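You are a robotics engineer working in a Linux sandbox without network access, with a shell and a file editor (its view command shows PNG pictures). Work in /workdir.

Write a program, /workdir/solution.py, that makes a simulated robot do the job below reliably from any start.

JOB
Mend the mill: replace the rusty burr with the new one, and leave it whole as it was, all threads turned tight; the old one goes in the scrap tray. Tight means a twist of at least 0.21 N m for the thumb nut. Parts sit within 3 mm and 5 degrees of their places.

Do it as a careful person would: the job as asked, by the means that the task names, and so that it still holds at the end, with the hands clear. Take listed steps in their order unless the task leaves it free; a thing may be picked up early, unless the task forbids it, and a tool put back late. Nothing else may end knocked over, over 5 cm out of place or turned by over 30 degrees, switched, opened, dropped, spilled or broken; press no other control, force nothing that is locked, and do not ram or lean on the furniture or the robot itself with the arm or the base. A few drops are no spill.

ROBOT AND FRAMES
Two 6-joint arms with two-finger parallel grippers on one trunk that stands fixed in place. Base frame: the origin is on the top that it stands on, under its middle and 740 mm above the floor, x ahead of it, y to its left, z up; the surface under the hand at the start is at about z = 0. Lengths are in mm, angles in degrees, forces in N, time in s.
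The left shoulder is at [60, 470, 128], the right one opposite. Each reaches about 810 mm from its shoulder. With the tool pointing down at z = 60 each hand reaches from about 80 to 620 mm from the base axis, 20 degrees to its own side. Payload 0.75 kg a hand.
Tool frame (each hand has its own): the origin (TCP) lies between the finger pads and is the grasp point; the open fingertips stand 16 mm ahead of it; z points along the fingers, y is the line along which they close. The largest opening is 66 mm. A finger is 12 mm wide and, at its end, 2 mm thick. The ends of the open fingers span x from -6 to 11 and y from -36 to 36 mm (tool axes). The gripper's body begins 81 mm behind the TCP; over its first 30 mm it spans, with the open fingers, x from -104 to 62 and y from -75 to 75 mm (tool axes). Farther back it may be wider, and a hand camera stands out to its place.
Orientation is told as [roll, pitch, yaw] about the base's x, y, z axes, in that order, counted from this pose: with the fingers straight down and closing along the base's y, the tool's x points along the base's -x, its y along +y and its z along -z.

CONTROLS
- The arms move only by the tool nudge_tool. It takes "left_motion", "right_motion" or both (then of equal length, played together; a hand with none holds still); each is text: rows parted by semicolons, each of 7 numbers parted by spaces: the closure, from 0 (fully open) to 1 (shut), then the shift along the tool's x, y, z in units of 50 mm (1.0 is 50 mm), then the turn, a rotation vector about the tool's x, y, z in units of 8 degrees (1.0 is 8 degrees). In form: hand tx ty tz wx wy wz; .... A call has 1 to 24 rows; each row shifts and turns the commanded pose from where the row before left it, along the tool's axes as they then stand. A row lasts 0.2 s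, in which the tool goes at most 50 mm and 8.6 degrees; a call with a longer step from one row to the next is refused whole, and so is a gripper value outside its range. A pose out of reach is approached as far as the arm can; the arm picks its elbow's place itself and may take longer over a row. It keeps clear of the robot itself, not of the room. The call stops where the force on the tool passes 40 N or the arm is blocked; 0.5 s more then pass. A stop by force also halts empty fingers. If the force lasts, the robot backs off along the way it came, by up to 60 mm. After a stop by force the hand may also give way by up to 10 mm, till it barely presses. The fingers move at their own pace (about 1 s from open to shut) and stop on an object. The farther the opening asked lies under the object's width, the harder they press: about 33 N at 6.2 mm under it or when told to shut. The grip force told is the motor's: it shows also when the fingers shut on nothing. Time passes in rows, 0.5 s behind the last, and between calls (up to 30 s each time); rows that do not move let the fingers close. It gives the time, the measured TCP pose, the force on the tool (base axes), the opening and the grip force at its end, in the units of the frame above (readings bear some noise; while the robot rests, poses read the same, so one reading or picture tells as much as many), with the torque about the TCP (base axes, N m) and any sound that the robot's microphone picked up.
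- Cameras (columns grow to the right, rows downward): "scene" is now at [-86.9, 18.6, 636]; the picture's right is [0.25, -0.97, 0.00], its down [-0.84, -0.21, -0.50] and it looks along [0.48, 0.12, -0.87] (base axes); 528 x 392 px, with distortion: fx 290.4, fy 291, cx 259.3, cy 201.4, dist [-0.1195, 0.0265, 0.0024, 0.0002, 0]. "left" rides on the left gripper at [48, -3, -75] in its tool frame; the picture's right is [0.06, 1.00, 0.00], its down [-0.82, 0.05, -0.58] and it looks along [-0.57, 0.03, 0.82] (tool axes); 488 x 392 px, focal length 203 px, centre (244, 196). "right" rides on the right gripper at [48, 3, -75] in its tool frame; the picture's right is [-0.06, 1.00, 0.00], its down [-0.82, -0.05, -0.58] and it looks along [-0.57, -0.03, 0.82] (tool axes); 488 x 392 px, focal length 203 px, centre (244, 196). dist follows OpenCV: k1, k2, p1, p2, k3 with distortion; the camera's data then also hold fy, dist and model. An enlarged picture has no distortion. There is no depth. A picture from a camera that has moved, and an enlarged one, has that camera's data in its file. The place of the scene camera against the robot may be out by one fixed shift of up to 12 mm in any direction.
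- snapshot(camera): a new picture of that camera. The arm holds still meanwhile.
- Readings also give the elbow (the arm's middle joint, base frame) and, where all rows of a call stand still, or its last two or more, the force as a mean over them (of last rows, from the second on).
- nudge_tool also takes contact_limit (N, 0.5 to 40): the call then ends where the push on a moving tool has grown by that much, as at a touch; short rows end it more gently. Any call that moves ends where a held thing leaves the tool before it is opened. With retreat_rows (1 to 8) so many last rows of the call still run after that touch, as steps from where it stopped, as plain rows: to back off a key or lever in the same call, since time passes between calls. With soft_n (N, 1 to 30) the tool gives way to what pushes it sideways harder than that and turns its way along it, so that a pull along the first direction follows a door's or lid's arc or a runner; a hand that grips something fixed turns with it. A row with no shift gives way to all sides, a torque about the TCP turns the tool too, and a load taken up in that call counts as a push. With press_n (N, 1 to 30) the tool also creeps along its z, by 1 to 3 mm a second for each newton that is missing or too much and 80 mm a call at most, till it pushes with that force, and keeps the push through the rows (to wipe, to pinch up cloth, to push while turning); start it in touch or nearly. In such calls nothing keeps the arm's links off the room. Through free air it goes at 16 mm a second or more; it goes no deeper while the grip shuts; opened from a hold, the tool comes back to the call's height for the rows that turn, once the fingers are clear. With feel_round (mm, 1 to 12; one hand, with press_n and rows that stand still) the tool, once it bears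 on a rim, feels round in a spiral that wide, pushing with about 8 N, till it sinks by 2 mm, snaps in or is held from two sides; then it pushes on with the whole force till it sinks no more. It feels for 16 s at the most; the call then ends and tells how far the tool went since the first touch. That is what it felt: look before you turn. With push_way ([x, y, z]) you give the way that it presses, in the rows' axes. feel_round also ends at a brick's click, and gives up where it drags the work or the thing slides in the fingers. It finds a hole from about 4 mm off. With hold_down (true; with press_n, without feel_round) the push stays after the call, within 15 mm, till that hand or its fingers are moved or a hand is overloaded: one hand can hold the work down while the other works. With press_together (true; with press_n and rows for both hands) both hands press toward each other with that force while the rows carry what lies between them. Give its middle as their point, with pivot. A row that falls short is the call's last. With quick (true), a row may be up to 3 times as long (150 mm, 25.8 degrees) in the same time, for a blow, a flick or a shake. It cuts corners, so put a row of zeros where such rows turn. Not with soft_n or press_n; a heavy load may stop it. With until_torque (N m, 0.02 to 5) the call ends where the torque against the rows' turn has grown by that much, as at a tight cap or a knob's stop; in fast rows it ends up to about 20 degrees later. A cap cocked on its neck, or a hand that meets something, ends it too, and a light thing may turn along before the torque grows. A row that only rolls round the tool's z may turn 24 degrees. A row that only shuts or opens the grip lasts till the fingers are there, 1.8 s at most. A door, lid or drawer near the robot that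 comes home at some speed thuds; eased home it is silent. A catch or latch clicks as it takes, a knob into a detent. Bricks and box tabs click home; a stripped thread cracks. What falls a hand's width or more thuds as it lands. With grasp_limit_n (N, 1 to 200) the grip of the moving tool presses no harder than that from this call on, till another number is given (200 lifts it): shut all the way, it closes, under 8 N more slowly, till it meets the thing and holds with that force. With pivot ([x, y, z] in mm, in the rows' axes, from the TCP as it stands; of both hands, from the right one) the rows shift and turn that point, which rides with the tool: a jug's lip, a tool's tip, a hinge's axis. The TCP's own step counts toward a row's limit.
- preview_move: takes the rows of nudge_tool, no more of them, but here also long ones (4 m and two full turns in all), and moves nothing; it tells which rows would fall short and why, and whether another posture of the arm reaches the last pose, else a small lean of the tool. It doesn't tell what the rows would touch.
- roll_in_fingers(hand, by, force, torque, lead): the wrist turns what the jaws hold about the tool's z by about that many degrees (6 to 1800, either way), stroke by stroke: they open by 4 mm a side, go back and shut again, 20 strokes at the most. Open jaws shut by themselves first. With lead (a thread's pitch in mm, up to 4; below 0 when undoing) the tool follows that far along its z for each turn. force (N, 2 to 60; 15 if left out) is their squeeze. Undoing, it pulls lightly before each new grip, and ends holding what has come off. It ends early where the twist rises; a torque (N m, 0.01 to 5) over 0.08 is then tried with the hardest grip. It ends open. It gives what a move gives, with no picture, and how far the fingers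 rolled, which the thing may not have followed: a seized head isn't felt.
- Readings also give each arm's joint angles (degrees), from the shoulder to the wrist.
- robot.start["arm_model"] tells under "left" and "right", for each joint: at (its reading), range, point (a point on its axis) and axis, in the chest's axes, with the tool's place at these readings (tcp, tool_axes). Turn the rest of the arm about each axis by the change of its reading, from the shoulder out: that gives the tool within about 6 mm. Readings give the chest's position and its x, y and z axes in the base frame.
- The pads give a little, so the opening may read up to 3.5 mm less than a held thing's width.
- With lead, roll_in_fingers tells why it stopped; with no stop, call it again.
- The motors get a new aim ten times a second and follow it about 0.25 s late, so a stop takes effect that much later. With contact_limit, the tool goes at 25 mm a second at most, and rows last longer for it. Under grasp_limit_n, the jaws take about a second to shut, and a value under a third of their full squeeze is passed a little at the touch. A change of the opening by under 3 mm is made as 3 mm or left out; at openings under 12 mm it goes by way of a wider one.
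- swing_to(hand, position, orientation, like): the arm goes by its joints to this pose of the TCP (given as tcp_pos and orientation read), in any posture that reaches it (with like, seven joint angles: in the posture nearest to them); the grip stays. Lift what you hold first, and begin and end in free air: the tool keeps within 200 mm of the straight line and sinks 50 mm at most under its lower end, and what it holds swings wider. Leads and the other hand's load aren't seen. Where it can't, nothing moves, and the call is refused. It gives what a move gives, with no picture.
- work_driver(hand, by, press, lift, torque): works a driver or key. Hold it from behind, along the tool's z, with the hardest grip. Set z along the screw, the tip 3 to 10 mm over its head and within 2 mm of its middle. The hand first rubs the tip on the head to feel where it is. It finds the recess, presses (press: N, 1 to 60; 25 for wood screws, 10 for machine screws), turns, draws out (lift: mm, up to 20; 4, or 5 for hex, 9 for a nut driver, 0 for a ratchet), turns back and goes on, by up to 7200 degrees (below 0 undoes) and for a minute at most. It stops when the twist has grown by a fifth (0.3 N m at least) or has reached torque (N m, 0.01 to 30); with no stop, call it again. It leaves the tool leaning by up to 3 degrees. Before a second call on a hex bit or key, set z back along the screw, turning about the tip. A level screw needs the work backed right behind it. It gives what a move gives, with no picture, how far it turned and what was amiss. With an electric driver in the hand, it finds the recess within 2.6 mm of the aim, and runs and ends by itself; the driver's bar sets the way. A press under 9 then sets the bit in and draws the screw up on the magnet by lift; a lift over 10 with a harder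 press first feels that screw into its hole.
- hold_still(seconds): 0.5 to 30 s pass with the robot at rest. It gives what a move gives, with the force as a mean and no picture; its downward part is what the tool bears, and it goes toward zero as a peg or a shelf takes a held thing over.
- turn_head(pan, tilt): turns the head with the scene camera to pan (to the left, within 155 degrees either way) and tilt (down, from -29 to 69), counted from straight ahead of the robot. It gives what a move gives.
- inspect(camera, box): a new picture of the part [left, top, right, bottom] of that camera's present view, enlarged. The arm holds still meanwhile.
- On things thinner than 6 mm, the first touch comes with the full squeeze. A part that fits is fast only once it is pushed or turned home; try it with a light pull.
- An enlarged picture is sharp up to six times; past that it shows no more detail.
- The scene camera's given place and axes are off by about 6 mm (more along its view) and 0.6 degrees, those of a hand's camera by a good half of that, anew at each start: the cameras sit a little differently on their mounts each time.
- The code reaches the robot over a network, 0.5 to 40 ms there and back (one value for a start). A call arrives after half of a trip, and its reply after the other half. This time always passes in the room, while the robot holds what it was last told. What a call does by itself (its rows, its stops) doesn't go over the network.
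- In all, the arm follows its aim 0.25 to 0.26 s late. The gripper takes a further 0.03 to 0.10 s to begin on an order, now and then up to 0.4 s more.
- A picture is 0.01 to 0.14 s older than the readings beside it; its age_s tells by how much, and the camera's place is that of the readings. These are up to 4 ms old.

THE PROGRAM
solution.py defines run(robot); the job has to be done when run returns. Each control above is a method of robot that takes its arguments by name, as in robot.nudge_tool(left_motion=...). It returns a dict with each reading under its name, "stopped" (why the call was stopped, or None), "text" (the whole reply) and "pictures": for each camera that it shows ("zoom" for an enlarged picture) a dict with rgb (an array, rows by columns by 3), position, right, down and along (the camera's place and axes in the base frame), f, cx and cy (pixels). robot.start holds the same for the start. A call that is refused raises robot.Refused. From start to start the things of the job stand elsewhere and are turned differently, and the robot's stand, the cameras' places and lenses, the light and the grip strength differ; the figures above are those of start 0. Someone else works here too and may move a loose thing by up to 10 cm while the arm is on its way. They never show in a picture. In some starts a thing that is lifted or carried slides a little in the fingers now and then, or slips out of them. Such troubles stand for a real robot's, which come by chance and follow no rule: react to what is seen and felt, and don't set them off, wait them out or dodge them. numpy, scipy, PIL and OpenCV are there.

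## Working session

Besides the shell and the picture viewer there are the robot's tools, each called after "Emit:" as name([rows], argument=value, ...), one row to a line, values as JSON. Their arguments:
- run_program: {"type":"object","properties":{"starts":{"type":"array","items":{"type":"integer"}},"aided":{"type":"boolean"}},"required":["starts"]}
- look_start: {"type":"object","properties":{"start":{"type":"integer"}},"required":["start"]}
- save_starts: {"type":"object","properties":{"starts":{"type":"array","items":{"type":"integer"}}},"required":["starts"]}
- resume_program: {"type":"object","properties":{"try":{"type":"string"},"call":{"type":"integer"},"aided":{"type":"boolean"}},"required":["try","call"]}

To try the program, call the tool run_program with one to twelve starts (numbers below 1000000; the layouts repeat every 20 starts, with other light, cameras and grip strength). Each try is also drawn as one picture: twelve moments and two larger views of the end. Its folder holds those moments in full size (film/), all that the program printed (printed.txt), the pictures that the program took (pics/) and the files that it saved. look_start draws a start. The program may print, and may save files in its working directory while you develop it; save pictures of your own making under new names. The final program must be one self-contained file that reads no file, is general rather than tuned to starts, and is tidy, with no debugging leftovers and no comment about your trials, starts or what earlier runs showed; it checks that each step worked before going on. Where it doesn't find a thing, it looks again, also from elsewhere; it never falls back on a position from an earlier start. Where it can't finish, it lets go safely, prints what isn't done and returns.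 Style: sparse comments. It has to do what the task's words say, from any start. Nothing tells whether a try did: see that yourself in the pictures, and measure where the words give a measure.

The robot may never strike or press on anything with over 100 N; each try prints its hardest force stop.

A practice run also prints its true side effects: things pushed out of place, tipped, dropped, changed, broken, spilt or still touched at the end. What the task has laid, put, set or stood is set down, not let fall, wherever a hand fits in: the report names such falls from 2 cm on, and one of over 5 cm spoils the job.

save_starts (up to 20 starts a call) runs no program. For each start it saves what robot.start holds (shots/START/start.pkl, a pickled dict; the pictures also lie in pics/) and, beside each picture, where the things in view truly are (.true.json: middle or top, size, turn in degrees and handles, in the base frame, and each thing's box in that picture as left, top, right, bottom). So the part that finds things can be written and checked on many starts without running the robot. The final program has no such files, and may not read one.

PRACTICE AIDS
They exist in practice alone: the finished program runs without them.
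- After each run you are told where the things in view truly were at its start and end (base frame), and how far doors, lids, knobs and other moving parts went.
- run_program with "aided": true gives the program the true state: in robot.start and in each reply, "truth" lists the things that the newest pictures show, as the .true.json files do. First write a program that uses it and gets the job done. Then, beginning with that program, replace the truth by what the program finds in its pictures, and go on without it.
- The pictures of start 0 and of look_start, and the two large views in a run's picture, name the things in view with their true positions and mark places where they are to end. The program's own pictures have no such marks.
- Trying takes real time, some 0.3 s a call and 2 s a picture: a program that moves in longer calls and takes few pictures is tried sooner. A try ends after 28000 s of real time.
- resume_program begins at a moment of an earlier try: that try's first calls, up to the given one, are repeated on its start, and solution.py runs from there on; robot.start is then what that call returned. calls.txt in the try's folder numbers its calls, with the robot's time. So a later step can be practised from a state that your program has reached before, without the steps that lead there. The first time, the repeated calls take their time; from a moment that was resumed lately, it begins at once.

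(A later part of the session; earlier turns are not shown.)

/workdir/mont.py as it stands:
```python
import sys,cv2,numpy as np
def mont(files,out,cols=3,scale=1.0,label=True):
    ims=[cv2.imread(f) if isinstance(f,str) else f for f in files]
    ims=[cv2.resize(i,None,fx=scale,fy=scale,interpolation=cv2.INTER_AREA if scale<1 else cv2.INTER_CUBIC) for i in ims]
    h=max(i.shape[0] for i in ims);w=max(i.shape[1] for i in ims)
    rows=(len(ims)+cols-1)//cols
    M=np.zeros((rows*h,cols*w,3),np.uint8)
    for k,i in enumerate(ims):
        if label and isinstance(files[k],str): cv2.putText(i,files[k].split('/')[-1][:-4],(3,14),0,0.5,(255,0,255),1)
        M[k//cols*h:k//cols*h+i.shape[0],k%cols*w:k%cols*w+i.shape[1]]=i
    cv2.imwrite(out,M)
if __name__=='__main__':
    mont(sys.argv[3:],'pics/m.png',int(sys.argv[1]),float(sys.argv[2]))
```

```bash
cd /workdir && sed -n 440,475p src/f_job.py; cat T.sh S.sh L.sh seg.py lib.py; for s in 12 7; do echo "== $s"; ./T.sh runs/030_start$s 200; done
```

```text
        """Stands the held part upright where it would be with the tool at H."""
        middle = apply(part.pose(), part.centre)
        goal = H @ part.T
        self.measure_held(arm, part, [arm.look(), arm.look(middle, 2 if part.radius < 30 else 1.3)])
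        H = upright(*goal[:3, 3], bearing(part.pose()[:3, 0])) @ inv(part.T)
        arm.settle(raised(H, 11), 1.5, 2)
        self.set_down(arm, part, raised(H, 11), 11, None)
        part.T = erect(part.T)

    def set_down(self, arm, part, T, height, on):
        """Lowers the tool from T till the part, about that high over its place, stands, and lets go."""
        arm.begin_descent()
        for drop in np.arange(2.5, height + 18, 2.5):
            if arm.sink(raised(T, -drop)) > (2 if drop > height - 4 else 4.5):
                break
        log('down', part.name, part.pose()[:3, 3], tilt(part.pose()))  #DEV
        self.let_go(arm, part, on)

    def let_go(self, arm, part, on):
        part.put_on(on)
        arm.grip(part.opening)
        arm.move(raised(arm.true, 45), step=12)
        tlog(part)  #DEV

    def free_spot(self, arm, part, grip):
        """The tool's pose for standing the part on bare table."""
        xy, room = self.map.xy[::5, ::5].reshape(-1, 2), self.map.room[::5, ::5].ravel()
        away = lambda p: np.linalg.norm(xy - p[:2], axis=1)
        room = np.minimum(room, away(arm.shoulder) - 150)
        cost = away(self.mill.T[:3, 3]) + 0.5 * np.abs(away(arm.shoulder) - 340)
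        for other in self.parts:
            if other.on is None and other is not part and not other.lost:
                room = np.minimum(room, away(apply(other.T, other.centre)) - other.radius)
        for thing in (self.new, self.tray):
            cost += np.maximum(0, 150 + part.radius - away(thing.pose()[:3, 3])) * (3 if part is self.hopper else 1)
        cost += 3 * np.maximum(0, part.radius + 55 - room) + 3 * np.maximum(0, 210 - away(self.mill.T[:3, 3]))
#!/bin/bash
# events of a run
grep "TROUBLE\|bears\|seated\|recognise\|inspect\|stopped in\|stopped:" $1/log.txt | grep -v "torque grew" | sed 's/\s\+/ /g; s/\[ /[/g' | cut -c1-${2:-150}
#!/bin/bash
# short log of a run
d=${1:-$(./L.sh)}; grep -v '    \. \|   miss \|CHECKP' $d/log.txt | cut -c1-${2:-230}
#!/bin/bash
# last run dir
ls -d /workdir/runs/* | tail -1
import sys,re
d,a,b=sys.argv[1],int(sys.argv[2]),int(sys.argv[3]); w=int(sys.argv[4]) if len(sys.argv)>4 else 170
prev=None
for l in open(d+'/log.txt'):
    m=re.match(r'\[(\d+)\]',l)
    if not m or not a<=int(m.group(1))<=b: continue
    l=re.sub(r'\s+',' ',l.rstrip()).replace('[ ','[').replace(' ]',']')
    if ' miss [' in l and prev: prev+=' M'+re.search(r'miss (\[[^\]]*\])',l).group(1)+('' if 'True' in l else '*'); continue
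    if prev: print(prev[:w])
    prev=l
print(prev[:w])
import glob,pickle,cv2,numpy as np,os
_src=''.join(open(p).read() for p in sorted(glob.glob('/workdir/src/[a-z]_*.py')))
exec(compile(_src,'src','exec'))
exec(open('/workdir/src/dev.py').read())
def log(*a): print(*a)
from mont import mont
def load(run,n):
    if '/' not in str(run): run=glob.glob('/workdir/runs/%03d_*'%int(run))[0]
    r=pickle.load(open('%s/n%03d.pkl'%(run,n),'rb')); pics=[]
    for p in r['pics']:
        T=p['T']; pic=Picture(dict(rgb=cv2.imdecode(p['jpg'],1),f=p['f'],cx=p['c'][0]+.5,cy=p['c'][1]+.5,right=T[:3,0],down=T[:3,1],along=T[:3,2],position=T[:3,3]),T); pics.append(pic)
    r['P']=pics; r['poses']=dict(r['things']+r['others'])
    r['fingers']=[Thing('fingers',finger_bulk(w[0]),w[1]) if isinstance(w,tuple) else Thing('fingers',finger_bulk(w),r['poses']['fingers']) for w in r['width']]
    return r
def bundle(build,x0,sig,widths=(4,2.5,1.5,1,1)):
    """build(x)-> list of (pics,things,others)"""
    names=list(x0); x=np.array([x0[n] for n in names],float); xs=x.copy(); prior=np.diag([sig[n]**-2. for n in names])
    def pts(x,masks=None):
        out=[];ms=[];k=0
        for pics,things,others in build(dict(zip(names,x))):
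            for pic in pics:
                S=[]
                for t in things:
                    T=t.pose(); eye=apply(inv(T),pic.T[:3,3])
                    if masks is None: sc=pic.f/max(norm(eye-[0,0,t.shape.mid]),60)
                    else: sc=masks[k][1]
                    E=t.shape.edges(eye,sc); P=apply(T,E[:,:3]); uv=pic.project(P)
                    if masks is None:
                        m=pic.inside(uv)
                        for o in list(things)+list(others):
                            Io=inv(o.pose()); m&=~o.shape.hides(apply(Io,pic.T[:3,3]),apply(Io,P))
                        ms.append((m,sc,uv))
                    else:
                        m=masks[k][0]
                        if len(m)!=len(uv): uv=masks[k][2]; E=np.zeros((len(m),6))
                    k+=1
                    al=unit(pic.project(apply(T,E[:,:3]+.1*E[:,3:]))-uv)
                    S.append(np.c_[np.zeros((len(uv),4)),uv,al[:,1],-al[:,0]][m])
                out.append((pic,np.vstack(S)))
        return out,ms
    for w in widths:
        V,ms=pts(x); S=np.vstack([s for _,s in V])
        met=[p.edges_across(s,int(3*w+2)) for p,s in V if len(s)]; at,st=(np.vstack([m[k] for m in met]) for k in (0,1))
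        J=np.array([((np.vstack([s for _,s in pts(x+e,ms)[0]])[:,4:6]-S[:,4:6])*S[:,6:8]).sum(1) for e in 1e-4*np.eye(len(x))]).T/1e-4
        J[np.abs(J)>200]=0
        d=np.zeros(len(at))
        for _ in range(6):
            like=st*np.exp(-.5*((at-d[:,None])/w)**2); tot=like.sum(1)+1e-9; W=J.T*tot/(tot+.15)/(4*w*w); H=W@J+prior
            step=np.linalg.solve(H,W@((like*at).sum(1)/tot-d)-prior@(x-xs)); x=x+step; d=d+J@step
    sd=np.sqrt(np.diag(np.linalg.inv(H)))
    print('match',like.max(1).mean())
    return dict(zip(names,x)),dict(zip(names,sd))
def posevars(x0,sig,name,spread):
    for k,s in enumerate(spread):
        if s: x0[name+'.%d'%k]=0; sig[name+'.%d'%k]=s
def posed(x,name,T,mid): return jog(T,np.array([x.get(name+'.%d'%k,0) for k in range(6)]),mid)
def box_lines(lo,hi):
    out=[]
    for ax in range(3):
        o=[k for k in range(3) if k!=ax]
        for a in (lo,hi):
            for b in (lo,hi):
                p=np.zeros(3);q=np.zeros(3);p[ax]=lo[ax];q[ax]=hi[ax];p[o[0]]=q[o[0]]=a[o[0]];p[o[1]]=q[o[1]]=b[o[1]]; out.append((p,q))
    return out
def ck(run,tag):
    import io
    if '/' not in str(run): run=glob.glob('/workdir/runs/%03d_*'%int(run))[0]
    class R: start=pickle.load(open(run+'/start.pkl','rb')); Refused=Exception
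    class U(pickle.Unpickler):
        def persistent_load(s,pid): return R if pid=='robot' else globals()[pid[4:]]
    return U(io.BytesIO(zlib.decompress(open(run+'/ck_%s.bin'%tag,'rb').read()))).load()[0]
== 12
[6] NOTE 2 recognise new burr 0.81 [341.52 281.87 6.2 ] 23.35 [(0.81, 23), (0.81, 24), (0.44, 124), (0.4, 116), (0.55, 20), (0.44, 150), (0.55, 122), (0.46, 8)]
[305] bears new burr 2.60 0 [-0.72 -0.44] [0.92 1.17 97.38 0.13 0.1 40.18]
[305] seated new burr [0.92 1.17 97.38 0.13 0.1 40.18]
[311] NOTE 34 inspect new burr 0.68 [-0.34 0.14 96.74 1.41 -0.78 0. ] True
[316] NOTE 36 recognise ring burr 0.85 [171.23 177.87 -2.45] 0.83 [(0.44, 147), (0.85, 1), (0.41, 152), (0.41, 151), (0.41, 148), (0.35, 69), (0.43, 17), (0.85, 1)]
[316] TROUBLE Slip the ring burr lies awkwardly ring burr
[324] NOTE 38 recognise ring burr 0.41 [156.53 173.12 30.84] 174.80 [(0.36, 152), (0.35, 22), (0.4, 155), (0.33, 153), (0.35, 151), (0.41, 175), (0.37, 22), (0.38, 5)]
[325] NOTE 39 recognise ring burr 0.37 [8.92 14.65 25.74] 88.40 [(0.37, 88), (0.32, 118), (0.36, 115), (0.36, 97), (0.32, 123), (0.31, 91), (0.36, 119), (0.32, 2)]
[326] NOTE 40 recognise ring burr 0.62 [251.53 -16.73 132.41] 147.76 [(0.62, 148), (0.59, 146), (0.5, 148), (0.49, 29), (0.48, 31), (0.58, 148), (0.49, 42), (0.45, 4)]
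[327] NOTE 41 recognise ring burr 0.53 [215.72 21.74 29.41] 86.01 [(0.53, 86), (0.3, 122), (0.28, 63), (0.31, 152), (0.25, 119), (0.49, 87), (0.29, 150), (0.25, 5)]
[327] TROUBLE Trouble the ring burr is out of reach ring burr
[327] TROUBLE Trouble the ring burr is out of reach ring burr
== 7
[5] NOTE 2 recognise new burr 0.80 [273.8 203.05 7.94] 20.05 [(0.8, 20), (0.79, 20), (0.47, 150), (0.46, 151), (0.46, 151), (0.48, 157), (0.35, 123), (0.56, 11)]
[254] NOTE 30 recognise new burr 0.70 [222.91 240.13 7.65] 9.97 [(0.69, 3), (0.54, 98), (0.51, 86), (0.44, 72), (0.68, 9), (0.48, 51), (0.7, 10), (0.69, 3)]
[257] NOTE 32 recognise new burr 0.66 [215.17 244.11 2.65] 5.84 [(0.66, 6), (0.46, 46), (0.49, 15), (0.57, 13), (0.51, 13), (0.52, 18), (0.33, 117), (0.66, 6)]
[262] TROUBLE Slip the new burr lies awkwardly new burr
[269] NOTE 35 recognise new burr 0.48 [323.35 -354.53 17.1 ] 51.16 [(0.27, 119), (0.25, 126), (0.25, 63), (0.24, 120), (0.26, 75), (0.28, 69), (0.48, 51), (0.25, 2)]
[270] NOTE 36 recognise new burr 0.71 [207.69 236.97 10.61] 2.60 [(0.52, 154), (0.71, 3), (0.48, 155), (0.52, 152), (0.36, 92), (0.43, 145), (0.44, 15), (0.44, 14)]
[280] TROUBLE Slip the new burr lies awkwardly new burr
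[288] NOTE 41 recognise new burr 0.46 [323.01 -355.24 16.49] 51.01 [(0.2, 126), (0.28, 131), (0.26, 60), (0.26, 119), (0.21, 67), (0.46, 51), (0.31, 68), (0.24, 6)]
[289] NOTE 42 recognise new burr 0.65 [207.2 236.85 11.73] 2.38 [(0.52, 154), (0.65, 2), (0.48, 155), (0.52, 151), (0.36, 93), (0.44, 146), (0.41, 17), (0.43, 13)]
[290] NOTE 43 recognise new burr 0.35 [393.83 -336.13 18.32] 65.17 [(0.26, 120), (0.27, 121), (0.35, 65), (0.21, 49), (0.3, 68), (0.29, 125), (0.25, 146), (0.32, 9)]
[291] NOTE 44 recognise new burr 0.35 [113.07 97.33 27.38] 121.81 [(0.34, 119), (0.35, 122), (0.34, 119), (0.29, 122), (0.33, 48), (0.27, 154), (0.25, 152), (0.32, 1)]
[295] NOTE 46 recognise new burr 0.78 [211.27 248.86 -2.52] 1.58 [(0.78, 2), (0.35, 72), (0.55, 10), (0.4, 117), (0.35, 145), (0.39, 43), (0.56, 10), (0.78, 2)]
[295] TROUBLE Slip the new burr lies awkwardly new burr
[303] NOTE 48 recognise new burr 0.47 [343.06 -384.27 28.47] 126.74 [(0.2, 121), (0.47, 127), (0.22, 64), (0.19, 122), (0.22, 54), (0.32, 66), (0.28, 154), (0.24, 2)]
[304] NOTE 49 recognise new burr 0.64 [207.32 236.86 11.63] 2.33 [(0.64, 2), (0.52, 154), (0.5, 155), (0.53, 153), (0.36, 94), (0.44, 145), (0.38, 150), (0.42, 14)]
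[305] NOTE 50 recognise new burr 0.34 [395.95 -374.14 29.57] 126.84 [(0.27, 120), (0.34, 127), (0.26, 62), (0.28, 66), (0.22, 73), (0.33, 67), (0.33, 119), (0.31, 11)]
[306] NOTE 51 recognise new burr 0.33 [111.8 100.83 26.02] 119.43 [(0.33, 119), (0.32, 119), (0.33, 120), (0.27, 121), (0.24, 155), (0.3, 46), (0.21, 152), (0.31, 2)]
[313] TROUBLE Slip the new burr lies awkwardly new burr
[321] NOTE 55 recognise new burr 0.45 [342.61 -385.12 27.58] 127.21 [(0.25, 122), (0.45, 127), (0.23, 65), (0.24, 119), (0.18, 48), (0.2, 68), (0.27, 69), (0.23, 3)]
[322] NOTE 56 recognise new burr 0.70 [207.79 237.03 10.66] 2.54 [(0.51, 154), (0.7, 3), (0.49, 156), (0.51, 151), (0.34, 92), (0.41, 148), (0.44, 14), (0.43, 12)]
[329] TROUBLE Slip the new burr lies awkwardly new burr
[336] NOTE 60 recognise new burr 0.46 [342.28 -385.14 27.84] 126.95 [(0.27, 123), (0.46, 127), (0.19, 57), (0.28, 66), (0.25, 119), (0.21, 67), (0.28, 155), (0.23, 1)]
[337] NOTE 61 recognise new burr 0.53 [200.22 230.24 37.49] 152.02 [(0.52, 153), (0.47, 10), (0.47, 156), (0.53, 152), (0.33, 92), (0.42, 147), (0.43, 15), (0.44, 13)]
[338] NOTE 62 recognise new burr 0.35 [396.2 -374.57 29.02] 123.76 [(0.35, 124), (0.35, 124), (0.31, 47), (0.23, 67), (0.33, 65), (0.21, 71), (0.34, 120), (0.21, 9)]
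[339] NOTE 63 recognise new burr 0.37 [112.95 97.74 26.93] 121.39 [(0.31, 118), (0.37, 121), (0.35, 121), (0.29, 123), (0.26, 158), (0.2, 156), (0.24, 154), (0.31, 1)]
[342] NOTE 64 recognise new burr 0.53 [200.42 236.73 13.39] 9.10 [(0.53, 9), (0.49, 153), (0.34, 92), (0.46, 148), (0.43, 17), (0.51, 152), (0.49, 152), (0.45, 5)]
[343] NOTE 65 recognise new burr 0.40 [104.66 89.76 22.58] 94.13 [(0.32, 121), (0.29, 122), (0.32, 120), (0.4, 94), (0.29, 48), (0.31, 25), (0.24, 146), (0.28, 5)]
[344] NOTE 66 recognise new burr 0.45 [287.83 -19.63 107.61] 52.21 [(0.4, 81), (0.42, 38), (0.45, 52), (0.37, 66), (0.43, 149), (0.42, 40), (0.44, 148), (0.41, 5)]
[347] NOTE 67 recognise new burr 0.56 [205.99 235.55 12.27] 4.49 [(0.51, 149), (0.5, 150), (0.34, 119), (0.56, 4), (0.48, 151), (0.52, 149), (0.24, 94), (0.42, 4)]
[348] NOTE 68 recognise new burr 0.46 [342.13 -384.25 28.91] 125.86 [(0.21, 121), (0.46, 126), (0.3, 62), (0.27, 124), (0.28, 152), (0.2, 62), (0.28, 120), (0.23, 5)]
[349] NOTE 69 recognise new burr 0.38 [408.39 -365.78 24.55] 112.99 [(0.38, 113), (0.3, 118), (0.29, 51), (0.28, 69), (0.27, 51), (0.32, 66), (0.28, 69), (0.34, 15)]
[353] NOTE 71 recognise new burr 0.74 [209.68 249.23 -1.1 ] 2.12 [(0.74, 2), (0.41, 118), (0.37, 42), (0.37, 118), (0.5, 11), (0.39, 94), (0.38, 143), (0.74, 2)]
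[356] TROUBLE Slip the new burr lies awkwardly new burr
```

```bash
cd /workdir && python3 seg.py runs/030_start12 311 318 200; echo; ./S.sh runs/030_start12 170 | grep "ring" | head -20; echo; python3 seg.py runs/030_start7 248 263 200
```

```text
[311] NOTE 34 inspect new burr 0.68 [-0.34 0.14 96.74 1.41 -0.78 0.] True
[311] TRUTH new burr [276.0, -27.0, 111.0] -10.00 0 mill [276.0, -26.0, 99.0]
[311] TRUTH mill [276.0, -26.0, 99.0] -92.00 0 mill [276.0, -26.0, 99.0]
[311] CHECKPOINT step311 real 491
[312] . l 458.10 [291.74 470.19 300.6] [-1.3 -2.2 2.8] F [-2.8 -0.3 -6.3] tw -0.01 w 50.30 0.00 M[2.02 0.27 0.6 -1.61 0.21 -0.42]
[313] . r 463.70 [132.32 124. 229.81] [-0.3 -22.2 82.1] F [-2.4 -13.7 -5.6] tw 0.02 w 65.90 0.00
[314] . r 466.40 [127.65 144.66 79.14] [-1.1 -23.3 84.4] F [0.4 2. 2.7] tw 0.06 w 65.90 0.30 M[-3.23 -1.87 -1.44 -0.47 -1.37 0.41]
[316] NOTE 35 locate ring burr 0.18 [156.88 155.91 -4.] 4.98
[316] NOTE 36 recognise ring burr 0.85 [171.23 177.87 -2.45] 0.83 [(0.44, 147), (0.85, 1), (0.41, 152), (0.41, 151), (0.41, 148), (0.35, 69), (0.43, 17), (0.85, 1)]
[316] TROUBLE Slip the ring burr lies awkwardly ring burr
[316] TRUTH rusty burr [321.0, -182.0, 18.0] -157.00 0 mill [276.0, -26.0, 99.0]
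[316] TRUTH new burr [276.0, -27.0, 111.0] -10.00 0 mill [276.0, -26.0, 99.0]
[316] TRUTH ring burr [166.0, 171.0, 17.0] -80.00 0 mill [276.0, -26.0, 99.0]
[316] TRUTH hopper [384.0, -375.0, 26.0] -137.00 0 mill [276.0, -26.0, 99.0]
[316] TRUTH crank [113.0, -220.0, 18.0] 81.00 0 mill [276.0, -26.0, 99.0]
[316] TRUTH thumb nut [83.0, -102.0, 8.0] -74.00 0 mill [276.0, -26.0, 99.0]
[316] TRUTH mill [276.0, -26.0, 99.0] -92.00 0 mill [276.0, -26.0, 99.0]
[317] . r 469.40 [127.65 144.56 77.93] [-1.1 -23.2 84.4] F [-0.4 0.7 2.3] tw 0.04 w 65.90 0.00
[318] . r 471.20 [126.16 144.81 101.91] [-1.2 -22.2 84.8] F [-0.1 1.9 -5.2] tw 0.01 w 65.90 0.00 M[-1.48 0.25 -6.02 -1.01 -0.07 0.09]
[318] CHECKPOINT step318 real 507

[171] NOTE 18 sight all 0.86 mil 0.92 sha 0.75 rus 0.81 rin 0.84 [276.9  -19.52   0.14] [  0.09  -0.14 -91.91] ring burr [ 1.4  0.3 92.8  0.2 -0.2  0. ]
[174] NOTE 19 sight all 0.88 mil 0.86 sha 0.84 rus 0.83 rin 0.88 [277.94 -19.79   0.01] [  0.13  -0.1  -92.05] ring burr [ 1.4  0.2 93.2  0.   0.   0. ]
[177] TRUTH ring burr [276.0, -27.0, 110.0] -91.00 0 mill [276.0, -26.0, 99.0]
[191] held ring burr 0.78 [-1.28 -0.22  0.85  0.36 -1.1  -0.17] at [12.65 -0.22 25.94]
[200] down ring burr [130.76 145.93  -2.21] 0.34
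[202] TRUTH ring burr [126.0, 140.0, 17.0] -79.00 0 mill [276.0, -26.0, 99.0]
[316] NOTE 35 locate ring burr 0.18 [156.88 155.91  -4.  ] 4.98
[316] NOTE 36 recognise ring burr 0.85 [171.23 177.87  -2.45] 0.83 [(0.44, 147), (0.85, 1), (0.41, 152), (0.41, 151), (0.41, 148), (0.35, 69), (0.43, 17), (0.85, 1)]
[316] TROUBLE Slip the ring burr lies awkwardly ring burr
[316] TRUTH ring burr [166.0, 171.0, 17.0] -80.00 0 mill [276.0, -26.0, 99.0]
[324] NOTE 38 recognise ring burr 0.41 [156.53 173.12  30.84] 174.80 [(0.36, 152), (0.35, 22), (0.4, 155), (0.33, 153), (0.35, 151), (0.41, 175), (0.37, 22), (0.38, 5)]
[325] NOTE 39 recognise ring burr 0.37 [ 8.92 14.65 25.74] 88.40 [(0.37, 88), (0.32, 118), (0.36, 115), (0.36, 97), (0.32, 123), (0.31, 91), (0.36, 119), (0.32, 2)]
[326] NOTE 40 recognise ring burr 0.62 [251.53 -16.73 132.41] 147.76 [(0.62, 148), (0.59, 146), (0.5, 148), (0.49, 29), (0.48, 31), (0.58, 148), (0.49, 42), (0.45, 4)]
[327] NOTE 41 recognise ring burr 0.53 [215.72  21.74  29.41] 86.01 [(0.53, 86), (0.3, 122), (0.28, 63), (0.31, 152), (0.25, 119), (0.49, 87), (0.29, 150), (0.25, 5)]
[327] TROUBLE Trouble the ring burr is out of reach ring burr
[327] TRUTH ring burr [166.0, 171.0, 17.0] -80.00 0 mill [276.0, -26.0, 99.0]
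[327] TROUBLE Trouble the ring burr is out of reach ring burr
[327] TRUTH ring burr [166.0, 171.0, 17.0] -80.00 0 mill [276.0, -26.0, 99.0]

[249] NOTE 28 mill 0.82 [311.12 -26.34 0.04] -82.99 0.03
[250] . l 370.50 [281.22 343.08 268.35] [-4.7 3.1 -93.8] F [-4.4 1.7 -4.] tw -0.03 w 50.00 0.10
[251] . l 375.80 [272.48 221.47 235.61] [-6.6 -9.4 -180.] F [-4.1 5.4 -5.1] tw -0.02 w 50.00 0.10
[252] . l 379.00 [272.49 204.39 81.99] [-4.8 -11. 164.7] F [1.1 -1.1 3.3] tw -0.01 w 50.00 0.10 M[1.99 0.65 -0.33 0.51 -0.28 0.09]
[254] NOTE 29 locate new burr 0.17 [258.15 225.42 8.2] 26.55
[254] NOTE 30 recognise new burr 0.70 [222.91 240.13 7.65] 9.97 [(0.69, 3), (0.54, 98), (0.51, 86), (0.44, 72), (0.68, 9), (0.48, 51), (0.7, 10), (0.69, 3)]
[255] . l 384.10 [222.8 239.15 82.68] [-4. -22.2 154.9] F [1.2 -0.7 3.4] tw 0.01 w 50.00 0.10 M[-0.24 -1.1 0.36 -0.04 0.08 0.11]
[257] NOTE 31 locate new burr 0.48 [213.84 244.99 1.73] 4.23
[257] NOTE 32 recognise new burr 0.66 [215.17 244.11 2.65] 5.84 [(0.66, 6), (0.46, 46), (0.49, 15), (0.57, 13), (0.51, 13), (0.52, 18), (0.33, 117), (0.66, 6)]
[258] . l 390.70 [217.77 241.5 229.68] [0.3 11.8 -139.2] F [3.2 -5.9 4.4] tw 0.01 w 50.00 0.00
[259] . l 396.00 [212.77 245.15 229.96] [23. -11.6 -69.7] F [1.7 -5.7 3.8] tw 0.01 w 50.00 0.10
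[260] . l 400.70 [210.2 249.67 74.92] [5.9 -42.3 -29.1] F [-1.1 -1.1 3.2] tw -0.09 w 50.00 0.00 M[0.2 3.94 -1.64 0.35 0.18 0.09]
[262] NOTE 33 locate new burr 0.68 [206.7 247.86 -2.86] 0.24
[262] TROUBLE Slip the new burr lies awkwardly new burr
[262] TRUTH rusty burr [314.0, -185.0, 18.0] -141.00 0 mill [304.0, -29.0, 99.0]
[262] TRUTH new burr [208.0, 239.0, 14.0] -55.00 0 mill [304.0, -29.0, 99.0]
[262] TRUTH ring burr [125.0, 101.0, 17.0] -39.00 0 mill [304.0, -29.0, 99.0]
[262] TRUTH hopper [10.0, -132.0, 26.0] -77.00 0 mill [304.0, -29.0, 99.0]
[262] TRUTH crank [377.0, -367.0, 18.0] 19.00 0 mill [304.0, -29.0, 99.0]
[262] TRUTH thumb nut [107.0, -170.0, 8.0] 17.00 0 mill [304.0, -29.0, 99.0]
[262] TRUTH mill [304.0, -29.0, 99.0] -83.00 0 mill [304.0, -29.0, 99.0]
[263] . l 401.80 [210.2 249.88 74.72] [5.9 -42.3 -29.1] F [-1. -0.9 3.1] tw -0.02 w 50.00 0.10
```

```bash
cd /workdir && ls runs/030_start7/n0{29,30,31,32,33,36}* runs/030_start12/n03[5-8]*; python3 mont.py 3 0.8 runs/030_start7/n029_0*.jpg runs/030_start7/n030_0*.jpg runs/030_start7/n031_0*.jpg runs/030_start7/n031_1*.jpg runs/030_start7/n033_1*.jpg runs/030_start7/n036_0*.jpg runs/030_start12/n035_0*.jpg runs/030_start12/n035_1*.jpg runs/030_start12/n038_0*.jpg
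```

```text
runs/030_start12/n035.pkl
runs/030_start12/n035_0_locate.jpg
runs/030_start12/n035_1_locate.jpg
runs/030_start12/n036.pkl
runs/030_start12/n036_0_recognise.jpg
runs/030_start12/n037.pkl
runs/030_start12/n037_0_mill.jpg
runs/030_start12/n038.pkl
runs/030_start12/n038_0_recognise.jpg
runs/030_start7/n029.pkl
runs/030_start7/n029_0_locate.jpg
runs/030_start7/n029_1_locate.jpg
runs/030_start7/n030.pkl
runs/030_start7/n030_0_recognise.jpg
runs/030_start7/n031.pkl
runs/030_start7/n031_0_locate.jpg
runs/030_start7/n031_1_locate.jpg
runs/030_start7/n032.pkl
runs/030_start7/n032_0_recognise.jpg
runs/030_start7/n033.pkl
runs/030_start7/n033_0_locate.jpg
runs/030_start7/n033_1_locate.jpg
runs/030_start7/n036.pkl
runs/030_start7/n036_0_recognise.jpg
```

View /workdir/pics/m.png

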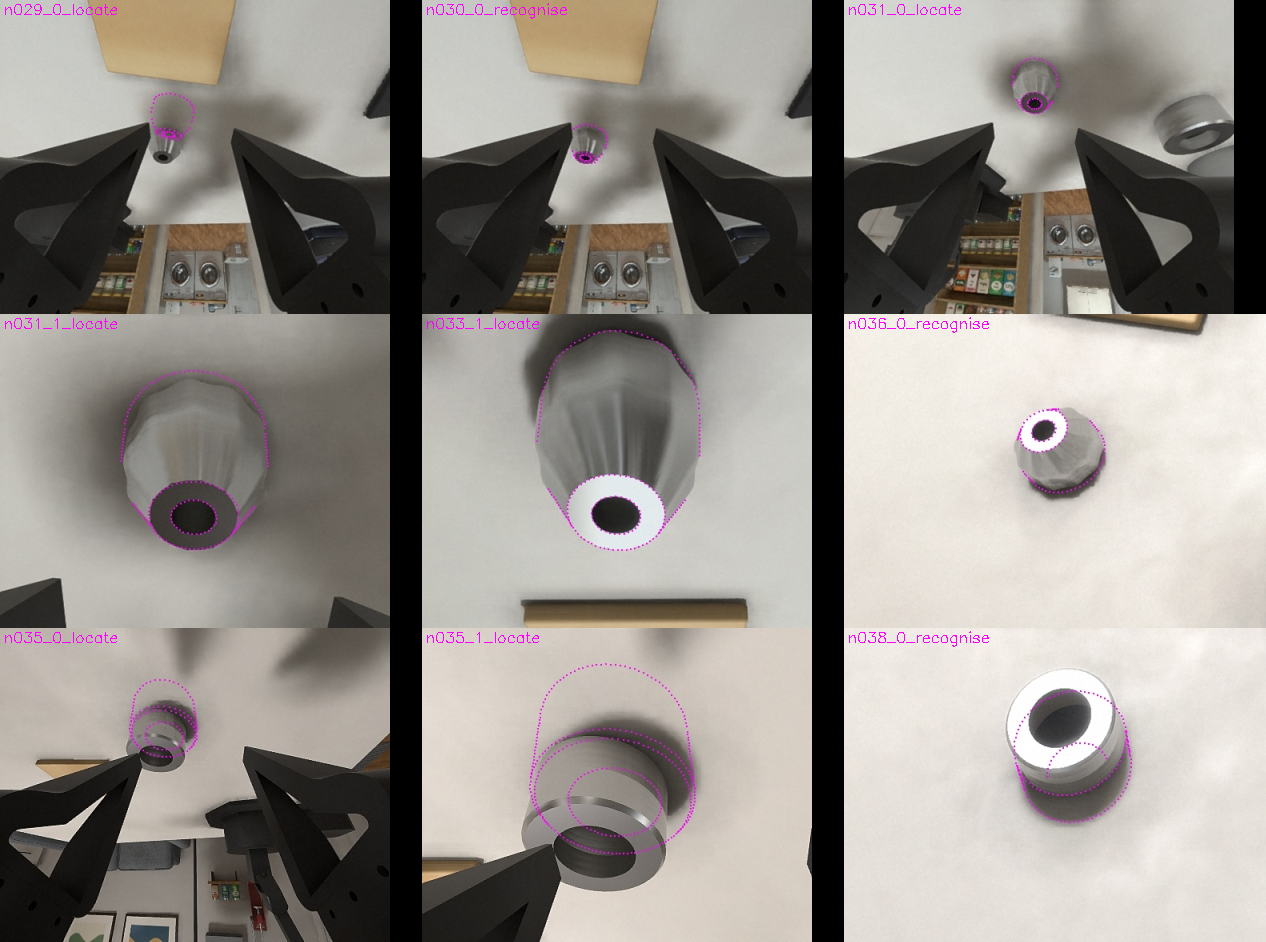

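```bash
cd /workdir && ./T.sh runs/030_start9 190 | head -70; cat runs/030_start9/printed.txt
```

```text
[6] NOTE 2 recognise new burr 0.83 [246.78 222.9 0.34] 1.27 [(0.83, 1), (0.59, 10), (0.46, 118), (0.53, 153), (0.52, 154), (0.59, 9), (0.53, 154), (0.83, 1)]
[268] . l 402.70 [242.25 225.41 18.59] [1.5 -32.2 -72.7] F [-1.3 0.8 4.1] tw 0.03 w 46.20 0.00 stops so far: 1, the hardest at 52 N stopped in row 1 (left hand): the force on the tool passed
[268] TROUBLE Slip the fingers missed the new burr new burr
[276] NOTE 26 recognise new burr 0.81 [245.8 222.26 0.7 ] 1.00 [(0.81, 1), (0.57, 12), (0.56, 12), (0.46, 119), (0.5, 154), (0.53, 152), (0.41, 87), (0.81, 1)]
[324] bears new burr 4.14 0 [-0.11 0.41] [0.79 -0.79 97.12 -0.6 0.03 79.52]
[324] seated new burr [0.79 -0.79 97.12 -0.6 0.03 79.52]
[330] NOTE 31 inspect new burr 0.68 [-1.9 -0.05 98.37 0.46 -0.04 0. ] True
[367] bears ring burr 2.27 0 [-1.31 -0.04] [0.71 -0.89 92.87 -0.38 -0.22 -1. ]
[367] seated ring burr [0.71 -0.89 92.87 -0.38 -0.22 -1. ]
[373] NOTE 36 inspect ring burr 0.82 [-2.69 -0.03 94.41 0.13 -0.4 0. ] True
[421] bears ring burr 2.41 0 [-0.75 1.51] [0.71 -0.57 92.62 0.12 -0.06 -0.15]
[421] seated ring burr [0.71 -0.57 92.62 0.12 -0.06 -0.15]
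[427] NOTE 42 inspect ring burr 0.82 [-2.76 0.01 94.18 0.35 -0.49 0. ] False
[475] bears ring burr 2.22 0 [-0.92 0.42] [-0.2 0.05 93.27 0.14 0.18 -0.4 ]
[475] seated ring burr [-0.2 0.05 93.27 0.14 0.18 -0.4 ]
[481] NOTE 48 inspect ring burr 0.80 [-3.44 -0.13 94.15 0.29 -0.57 0. ] False
[519] bears ring burr 7.84 0 [-0.14 0.57] [0.07 0.68 116.76 -0.68 -0.29 0.23]
[521] bears ring burr 6.81 1 [-0.14 0.57] [0.69 -0.76 114.65 -0.81 -0.47 0.08]
[527] bears ring burr 4.10 0 [0.99 -1.02] [-0.96 0.68 98.65 -0.58 -0.42 -0.14]
[530] bears ring burr 5.04 1 [0.99 -1.02] [0.62 -1.42 97.33 -0.88 -0.49 0.03]
[533] bears ring burr 5.32 2 [0.99 -1.02] [1.7 -2.85 95.69 -1.26 -0.82 0.19]
[535] seated ring burr [2.22 -3.95 94.39 -1.27 -0.82 -0.01]
[541] NOTE 54 inspect ring burr 0.80 [-2.76 0.09 94.28 0.29 -0.41 0. ] False
[589] bears ring burr 4.26 0 [-0.72 1.68] [0.22 0.3 93.29 0.33 0.01 -0.13]
[589] seated ring burr [0.22 0.3 93.29 0.33 0.01 -0.13]
[595] NOTE 60 inspect ring burr 0.80 [-4.05 -0.22 94.06 0.14 -0.47 0. ] False
[641] bears ring burr 2.43 0 [-1.24 1.75] [0.68 0.31 94.06 0.43 0.21 -0.66]
[641] seated ring burr [0.68 0.31 94.06 0.43 0.21 -0.66]
[647] NOTE 66 inspect ring burr 0.80 [-3.52 0.57 94.04 0.17 -0.66 0. ] False
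[695] bears ring burr 2.89 0 [-0.35 1.07] [0.14 -0.35 93.32 0.09 -0.13 -0.25]
[695] seated ring burr [0.14 -0.35 93.32 0.09 -0.13 -0.25]
[701] NOTE 72 inspect ring burr 0.79 [-3.39 -0.59 94.23 0.41 -0.41 0. ] False
[750] bears ring burr 3.85 0 [-0.43 0.7 ] [-0.01 -0.84 92.73 -0.11 -0.19 -0.32]
[750] seated ring burr [-0.01 -0.84 92.73 -0.11 -0.19 -0.32]
[756] NOTE 78 inspect ring burr 0.78 [-2.93 -0.28 94.24 0.41 -0.56 0. ] False
[802] bears ring burr 2.34 0 [-1.69 1.4 ] [-0.24 -0.26 93.67 0.28 0.38 -0.45]
[802] seated ring burr [-0.24 -0.26 93.67 0.28 0.38 -0.45]
[808] NOTE 84 inspect ring burr 0.79 [-3.07 -0.21 95.77 0.41 -0.65 0. ] False
[855] bears ring burr 2.02 0 [-0.33 1.8 ] [1.41 -0.68 93.26 0.07 -0.06 -0.11]
[855] seated ring burr [1.41 -0.68 93.26 0.07 -0.06 -0.11]
[861] NOTE 90 inspect ring burr 0.81 [-2.97 0.54 94.19 0.16 -0.4 0. ] False
[911] bears ring burr 2.41 0 [-1.37 1.07] [1.1 0.24 94.43 0.24 0.06 -0.52]
[911] seated ring burr [1.1 0.24 94.43 0.24 0.06 -0.52]
[917] NOTE 96 inspect ring burr 0.81 [-3.49 0.52 94.18 0.11 -0.57 0. ] False
[956] bears ring burr 4.88 0 [-1.14 1.25] [-0.91 -0.78 118.04 0.24 0.21 0.35]
[964] bears ring burr 2.08 0 [-0.62 1.61] [-0.55 -0.49 99.82 0.23 0.12 0.41]
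[967] bears ring burr 2.52 1 [-0.8 1.69] [0.45 -0.2 94.01 0.41 0.22 0.52]
[967] seated ring burr [0.45 -0.2 94.01 0.41 0.22 0.52]
[973] NOTE 102 inspect ring burr 0.79 [-3.32 -0.22 94.37 0.34 -0.59 0. ] False
[1021] bears ring burr 3.85 0 [0.21 0.22] [0.66 -1.21 93.12 -0.26 -0.19 0.13]
[1021] seated ring burr [0.66 -1.21 93.12 -0.26 -0.19 0.13]
[1027] NOTE 108 inspect ring burr 0.79 [-2.36 -0.03 94.16 0.45 -0.48 0. ] True
[1058] bears hopper 2.42 0 [-0.82 1.37] [0.03 0.52 124.81 0.28 -0.03 -0.51]
[1062] bears hopper 2.43 1 [-0.82 1.37] [0.08 0.6 120.12 0.15 0.03 -0.49]
[1062] seated hopper [0.08 0.6 120.12 0.15 0.03 -0.49]
[1068] NOTE 113 inspect hopper 0.63 [0.24 -0.8 118.29 1.16 0.38 0. ] True
[1093] bears crank 2.40 0 [-1.04 0.65] [0.27 -0.31 186.98 -0.23 -0.26 0.27]
[1097] bears crank 2.30 1 [-1.04 0.65] [0.4 -0.79 181.32 -0.07 0.12 -0.02]
[1097] seated crank [0.4 -0.79 181.32 -0.07 0.12 -0.02]
[1103] NOTE 118 inspect crank 0.74 [1.03 0.34 179.07 1.27 3.76 -0.17] True
[1126] bears thumb nut 2.89 0 [-0.67 0.09] [0.43 0.25 193.85 -0.04 -0.13 -150.33]
[1126] seated thumb nut [0.43 0.25 193.85 -0.04 -0.13 -150.33]
[1132] NOTE 123 inspect thumb nut 0.79 [0.52 0.24 194.63 -0.11 0.33 0. ] True
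[1239] NOTE 133 recognise rusty burr 0.73 [339.55 -137.4 3.41] 0.95 [(0.73, 1), (0.37, 82), (0.28, 126), (0.44, 21), (0.48, 14), (0.33, 87), (0.34, 69), (0.73, 1)]
the fingers missed the new burr
The mill is mended.
```

```bash
cd /workdir && python3 seg.py runs/030_start9 255 270 260; ./S.sh runs/030_start9 200 | grep -A2 "inspect" | grep "TRUTH" | head -40;  ./S.sh runs/030_start9 200 | grep "learn"; python3 mont.py 3 0.85 runs/030_start9/n0{31,36,60}_0*.jpg runs/030_start9/n0{35,59}_1*.jpg runs/030_start9/n059_0*.jpg
```

```text
[255] . l 384.20 [337.91 -129.93 23.56] [1.7 -38.9 -56.6] F [-2.7 3.7 1.7] tw 0.09 w 36.30 33.40 M[-0.88 0.08 -0.83 0.27 0.2 -0.]*
[256] . l 385.20 [337.93 -130.03 22.66] [1.6 -39. -56.6] F [1.3 -0.7 1.4] tw -0.06 w 36.30 32.80 M[-0.86 -0.03 0.77 0.15 0.21 -0.06]*
[257] . l 386.10 [338.04 -130.33 21.27] [1.5 -39. -56.6] F [-0.7 2.5 3.8] tw -0.03 w 36.10 33.00 M[-0.75 -0.33 1.88 0.1 0.27 -0.12]*
[257] down rusty burr [341.95 -135.82 3.18] 0.29
[258] . l 387.20 [339.57 -129.91 21.26] [1.6 -39.2 -56.4] F [1.7 -2.7 3.8] tw -0.07 w 50.20 0.10
[259] . l 389.10 [339.5 -130.91 63.18] [1.9 -39.1 -56.7] F [2.1 -3.6 -5.1] tw 0.06 w 50.20 0.10 M[-0.07 -1. -3.08 0.19 -0.07 -0.25]
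[259] TRUTH rusty burr [337.0, -138.0, 18.0] -59.00 0 mill [303.0, 64.0, 99.0]
[259] CHECKPOINT step259 real 408
[260] . l 394.60 [242.38 226.22 202.68] [3.9 -33.6 -72.7] F [-0.1 -0.7 2.7] tw 0.05 w 50.20 0.00
[261] . l 396.40 [244.01 228.88 76.85] [3.8 -33.1 -72.5] F [1.3 0. 3.] tw -0.08 w 50.20 0.00 M[-1.19 2.89 2.15 -0.41 -0.45 1.26]
[263] NOTE 24 locate new burr 0.70 [248.53 223.34 -0.49] 0.69
[264] . l 398.60 [246.29 226.68 34.36] [3.3 -32.2 -73.4] F [1.5 0. 3.6] tw 0.09 w 50.20 0.10 M[-0.83 0.17 1.5 0.43 -0.42 0.18]
[265] . l 400.10 [246.44 229.09 18.74] [2.1 -32.1 -71.9] F [-4. 6.2 9.] tw 0.12 w 50.40 1.00 M[-0.69 2.57 -0.13 0.1 0.48 1.07]
[266] . l 401.00 [246.46 228.97 18.56] [1.9 -32.1 -72.] F [-10.7 16.7 13.3] tw -0.02 w 50.40 0.30 M[-0.66 2.45 -0.31 0.04 0.63 0.86]
[267] . l 402.00 [246.67 228.87 18.57] [1.9 -32.1 -72.2] F [-13.9 22.1 17.1] tw 0.01 w 50.40 0.50 M[-0.45 2.35 -0.3 0.03 0.63 0.66]
[268] . l 402.70 [242.25 225.41 18.59] [1.5 -32.2 -72.7] F [-1.3 0.8 4.1] tw 0.03 w 46.20 0.00 stops so far: 1, the hardest at 52 N stopped in row 1 (left hand): the force on the tool passed its limit at 52 N (the readings are from after the stop); the command
[268] TRUTH new burr [243.0, 221.0, 14.0] -34.00 0 mill [303.0, 64.0, 99.0]
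[268] TROUBLE Slip the fingers missed the new burr new burr
[268] TRUTH rusty burr [337.0, -138.0, 18.0] -59.00 0 mill [303.0, 64.0, 99.0]
[268] TRUTH new burr [243.0, 221.0, 14.0] -34.00 0 mill [303.0, 64.0, 99.0]
[268] TRUTH ring burr [126.0, -82.0, 17.0] -121.00 0 mill [303.0, 64.0, 99.0]
[268] TRUTH hopper [65.0, 219.0, 26.0] -101.00 0 mill [303.0, 64.0, 99.0]
[268] TRUTH crank [414.0, 399.0, 18.0] -19.00 0 mill [303.0, 64.0, 99.0]
[268] TRUTH thumb nut [96.0, 113.0, 8.0] -141.00 0 mill [303.0, 64.0, 99.0]
[268] TRUTH mill [303.0, 64.0, 99.0] -69.00 0 mill [303.0, 64.0, 99.0]
[269] . l 403.60 [243.89 226.61 18.82] [1.7 -32.3 -72.9] F [0.6 -0.5 0.8] tw -0.00 w 50.20 0.00 stops so far: 1, the hardest at 52 N
[270] . l 405.30 [247.95 227.74 43.47] [1.2 -32.3 -72.4] F [-0.6 -1.1 -4.1] tw 0.04 w 50.20 0.00 stops so far: 1, the hardest at 52 N M[4.06 1.13 -5.35 -0.02 0.52 0.15]
[270] CHECKPOINT step270 real 421
[330] TRUTH new burr [303.0, 63.0, 111.0] -23.00 0 mill [303.0, 64.0, 99.0]
[330] TRUTH mill [303.0, 64.0, 99.0] -69.00 0 mill [303.0, 64.0, 99.0]
[373] TRUTH ring burr [303.0, 63.0, 110.0] -71.00 0 mill [303.0, 64.0, 99.0]
[373] TRUTH mill [303.0, 64.0, 99.0] -69.00 0 mill [303.0, 64.0, 99.0]
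[427] TRUTH ring burr [303.0, 63.0, 110.0] -72.00 0 mill [303.0, 64.0, 99.0]
[427] TRUTH mill [303.0, 64.0, 99.0] -69.00 0 mill [303.0, 64.0, 99.0]
[481] TRUTH ring burr [303.0, 64.0, 110.0] -72.00 0 mill [303.0, 64.0, 99.0]
[481] TRUTH mill [303.0, 64.0, 99.0] -69.00 0 mill [303.0, 64.0, 99.0]
[541] TRUTH ring burr [304.0, 63.0, 110.0] -74.00 0 mill [303.0, 63.0, 99.0]
[541] TRUTH mill [303.0, 63.0, 99.0] -69.00 0 mill [303.0, 63.0, 99.0]
[595] TRUTH ring burr [303.0, 64.0, 110.0] -74.00 0 mill [303.0, 63.0, 99.0]
[595] TRUTH mill [303.0, 63.0, 99.0] -69.00 0 mill [303.0, 63.0, 99.0]
[647] TRUTH ring burr [304.0, 64.0, 110.0] -74.00 0 mill [303.0, 63.0, 99.0]
[647] TRUTH mill [303.0, 63.0, 99.0] -69.00 0 mill [303.0, 63.0, 99.0]
[701] TRUTH ring burr [303.0, 63.0, 110.0] -74.00 0 mill [303.0, 63.0, 99.0]
[701] TRUTH mill [303.0, 63.0, 99.0] -69.00 0 mill [303.0, 63.0, 99.0]
[756] TRUTH ring burr [303.0, 63.0, 110.0] -74.00 0 mill [303.0, 63.0, 99.0]
[756] TRUTH mill [303.0, 63.0, 99.0] -69.00 0 mill [303.0, 63.0, 99.0]
[808] TRUTH ring burr [303.0, 64.0, 110.0] -75.00 0 mill [303.0, 63.0, 99.0]
[808] TRUTH mill [303.0, 63.0, 99.0] -69.00 0 mill [303.0, 63.0, 99.0]
[861] TRUTH ring burr [304.0, 63.0, 110.0] -75.00 0 mill [303.0, 63.0, 99.0]
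[861] TRUTH mill [303.0, 63.0, 99.0] -69.00 0 mill [303.0, 63.0, 99.0]
[917] TRUTH ring burr [304.0, 64.0, 110.0] -75.00 0 mill [303.0, 63.0, 99.0]
[917] TRUTH mill [303.0, 63.0, 99.0] -69.00 0 mill [303.0, 63.0, 99.0]
[973] TRUTH ring burr [303.0, 63.0, 110.0] -74.00 0 mill [303.0, 63.0, 99.0]
[973] TRUTH mill [303.0, 63.0, 99.0] -69.00 0 mill [303.0, 63.0, 99.0]
[1027] TRUTH ring burr [304.0, 62.0, 110.0] -74.00 0 mill [303.0, 63.0, 99.0]
[1027] TRUTH mill [303.0, 63.0, 99.0] -69.00 0 mill [303.0, 63.0, 99.0]
[1068] TRUTH hopper [301.0, 63.0, 145.0] -71.00 0 mill [303.0, 63.0, 99.0]
[1068] TRUTH mill [303.0, 63.0, 99.0] -69.00 0 mill [303.0, 63.0, 99.0]
[1103] TRUTH crank [319.0, 23.0, 194.0] -69.00 5 mill [303.0, 63.0, 99.0]
[1103] TRUTH mill [303.0, 63.0, 99.0] -69.00 0 mill [303.0, 63.0, 99.0]
[1132] TRUTH thumb nut [303.0, 63.0, 202.0] -134.00 0 mill [303.0, 63.0, 99.0]
[1132] TRUTH mill [303.0, 63.0, 99.0] -69.00 0 mill [303.0, 63.0, 99.0]
[14] learn left [ 0.41 -0.05 -0.1  -1.34  0.48 -0.88  4.92  0.6   0.06  0.1 ] [-0.  -0.  -0.   0.1 -0.1  0. ]
[17] learn left [ 0.26  0.1  -0.39 -1.19  0.59 -1.12  4.19  0.65 -0.41 -0.19] [ 0.7 -0.3  0.2  1.  -0.  -0.6 -0.8  0.2 -0.1 -0.2  0.7  0.7]
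[20] learn left [ 0.35  0.12 -0.43 -1.26  0.6  -0.88  4.19  1.   -0.5   0.04] [ 0.5 -0.5  0.2  0.6 -0.1 -0.3 -1.   0.6  0.  -0.   0.7  1.2  0.4 -0.2 -0.   0.7  0.3 -0.5]
```

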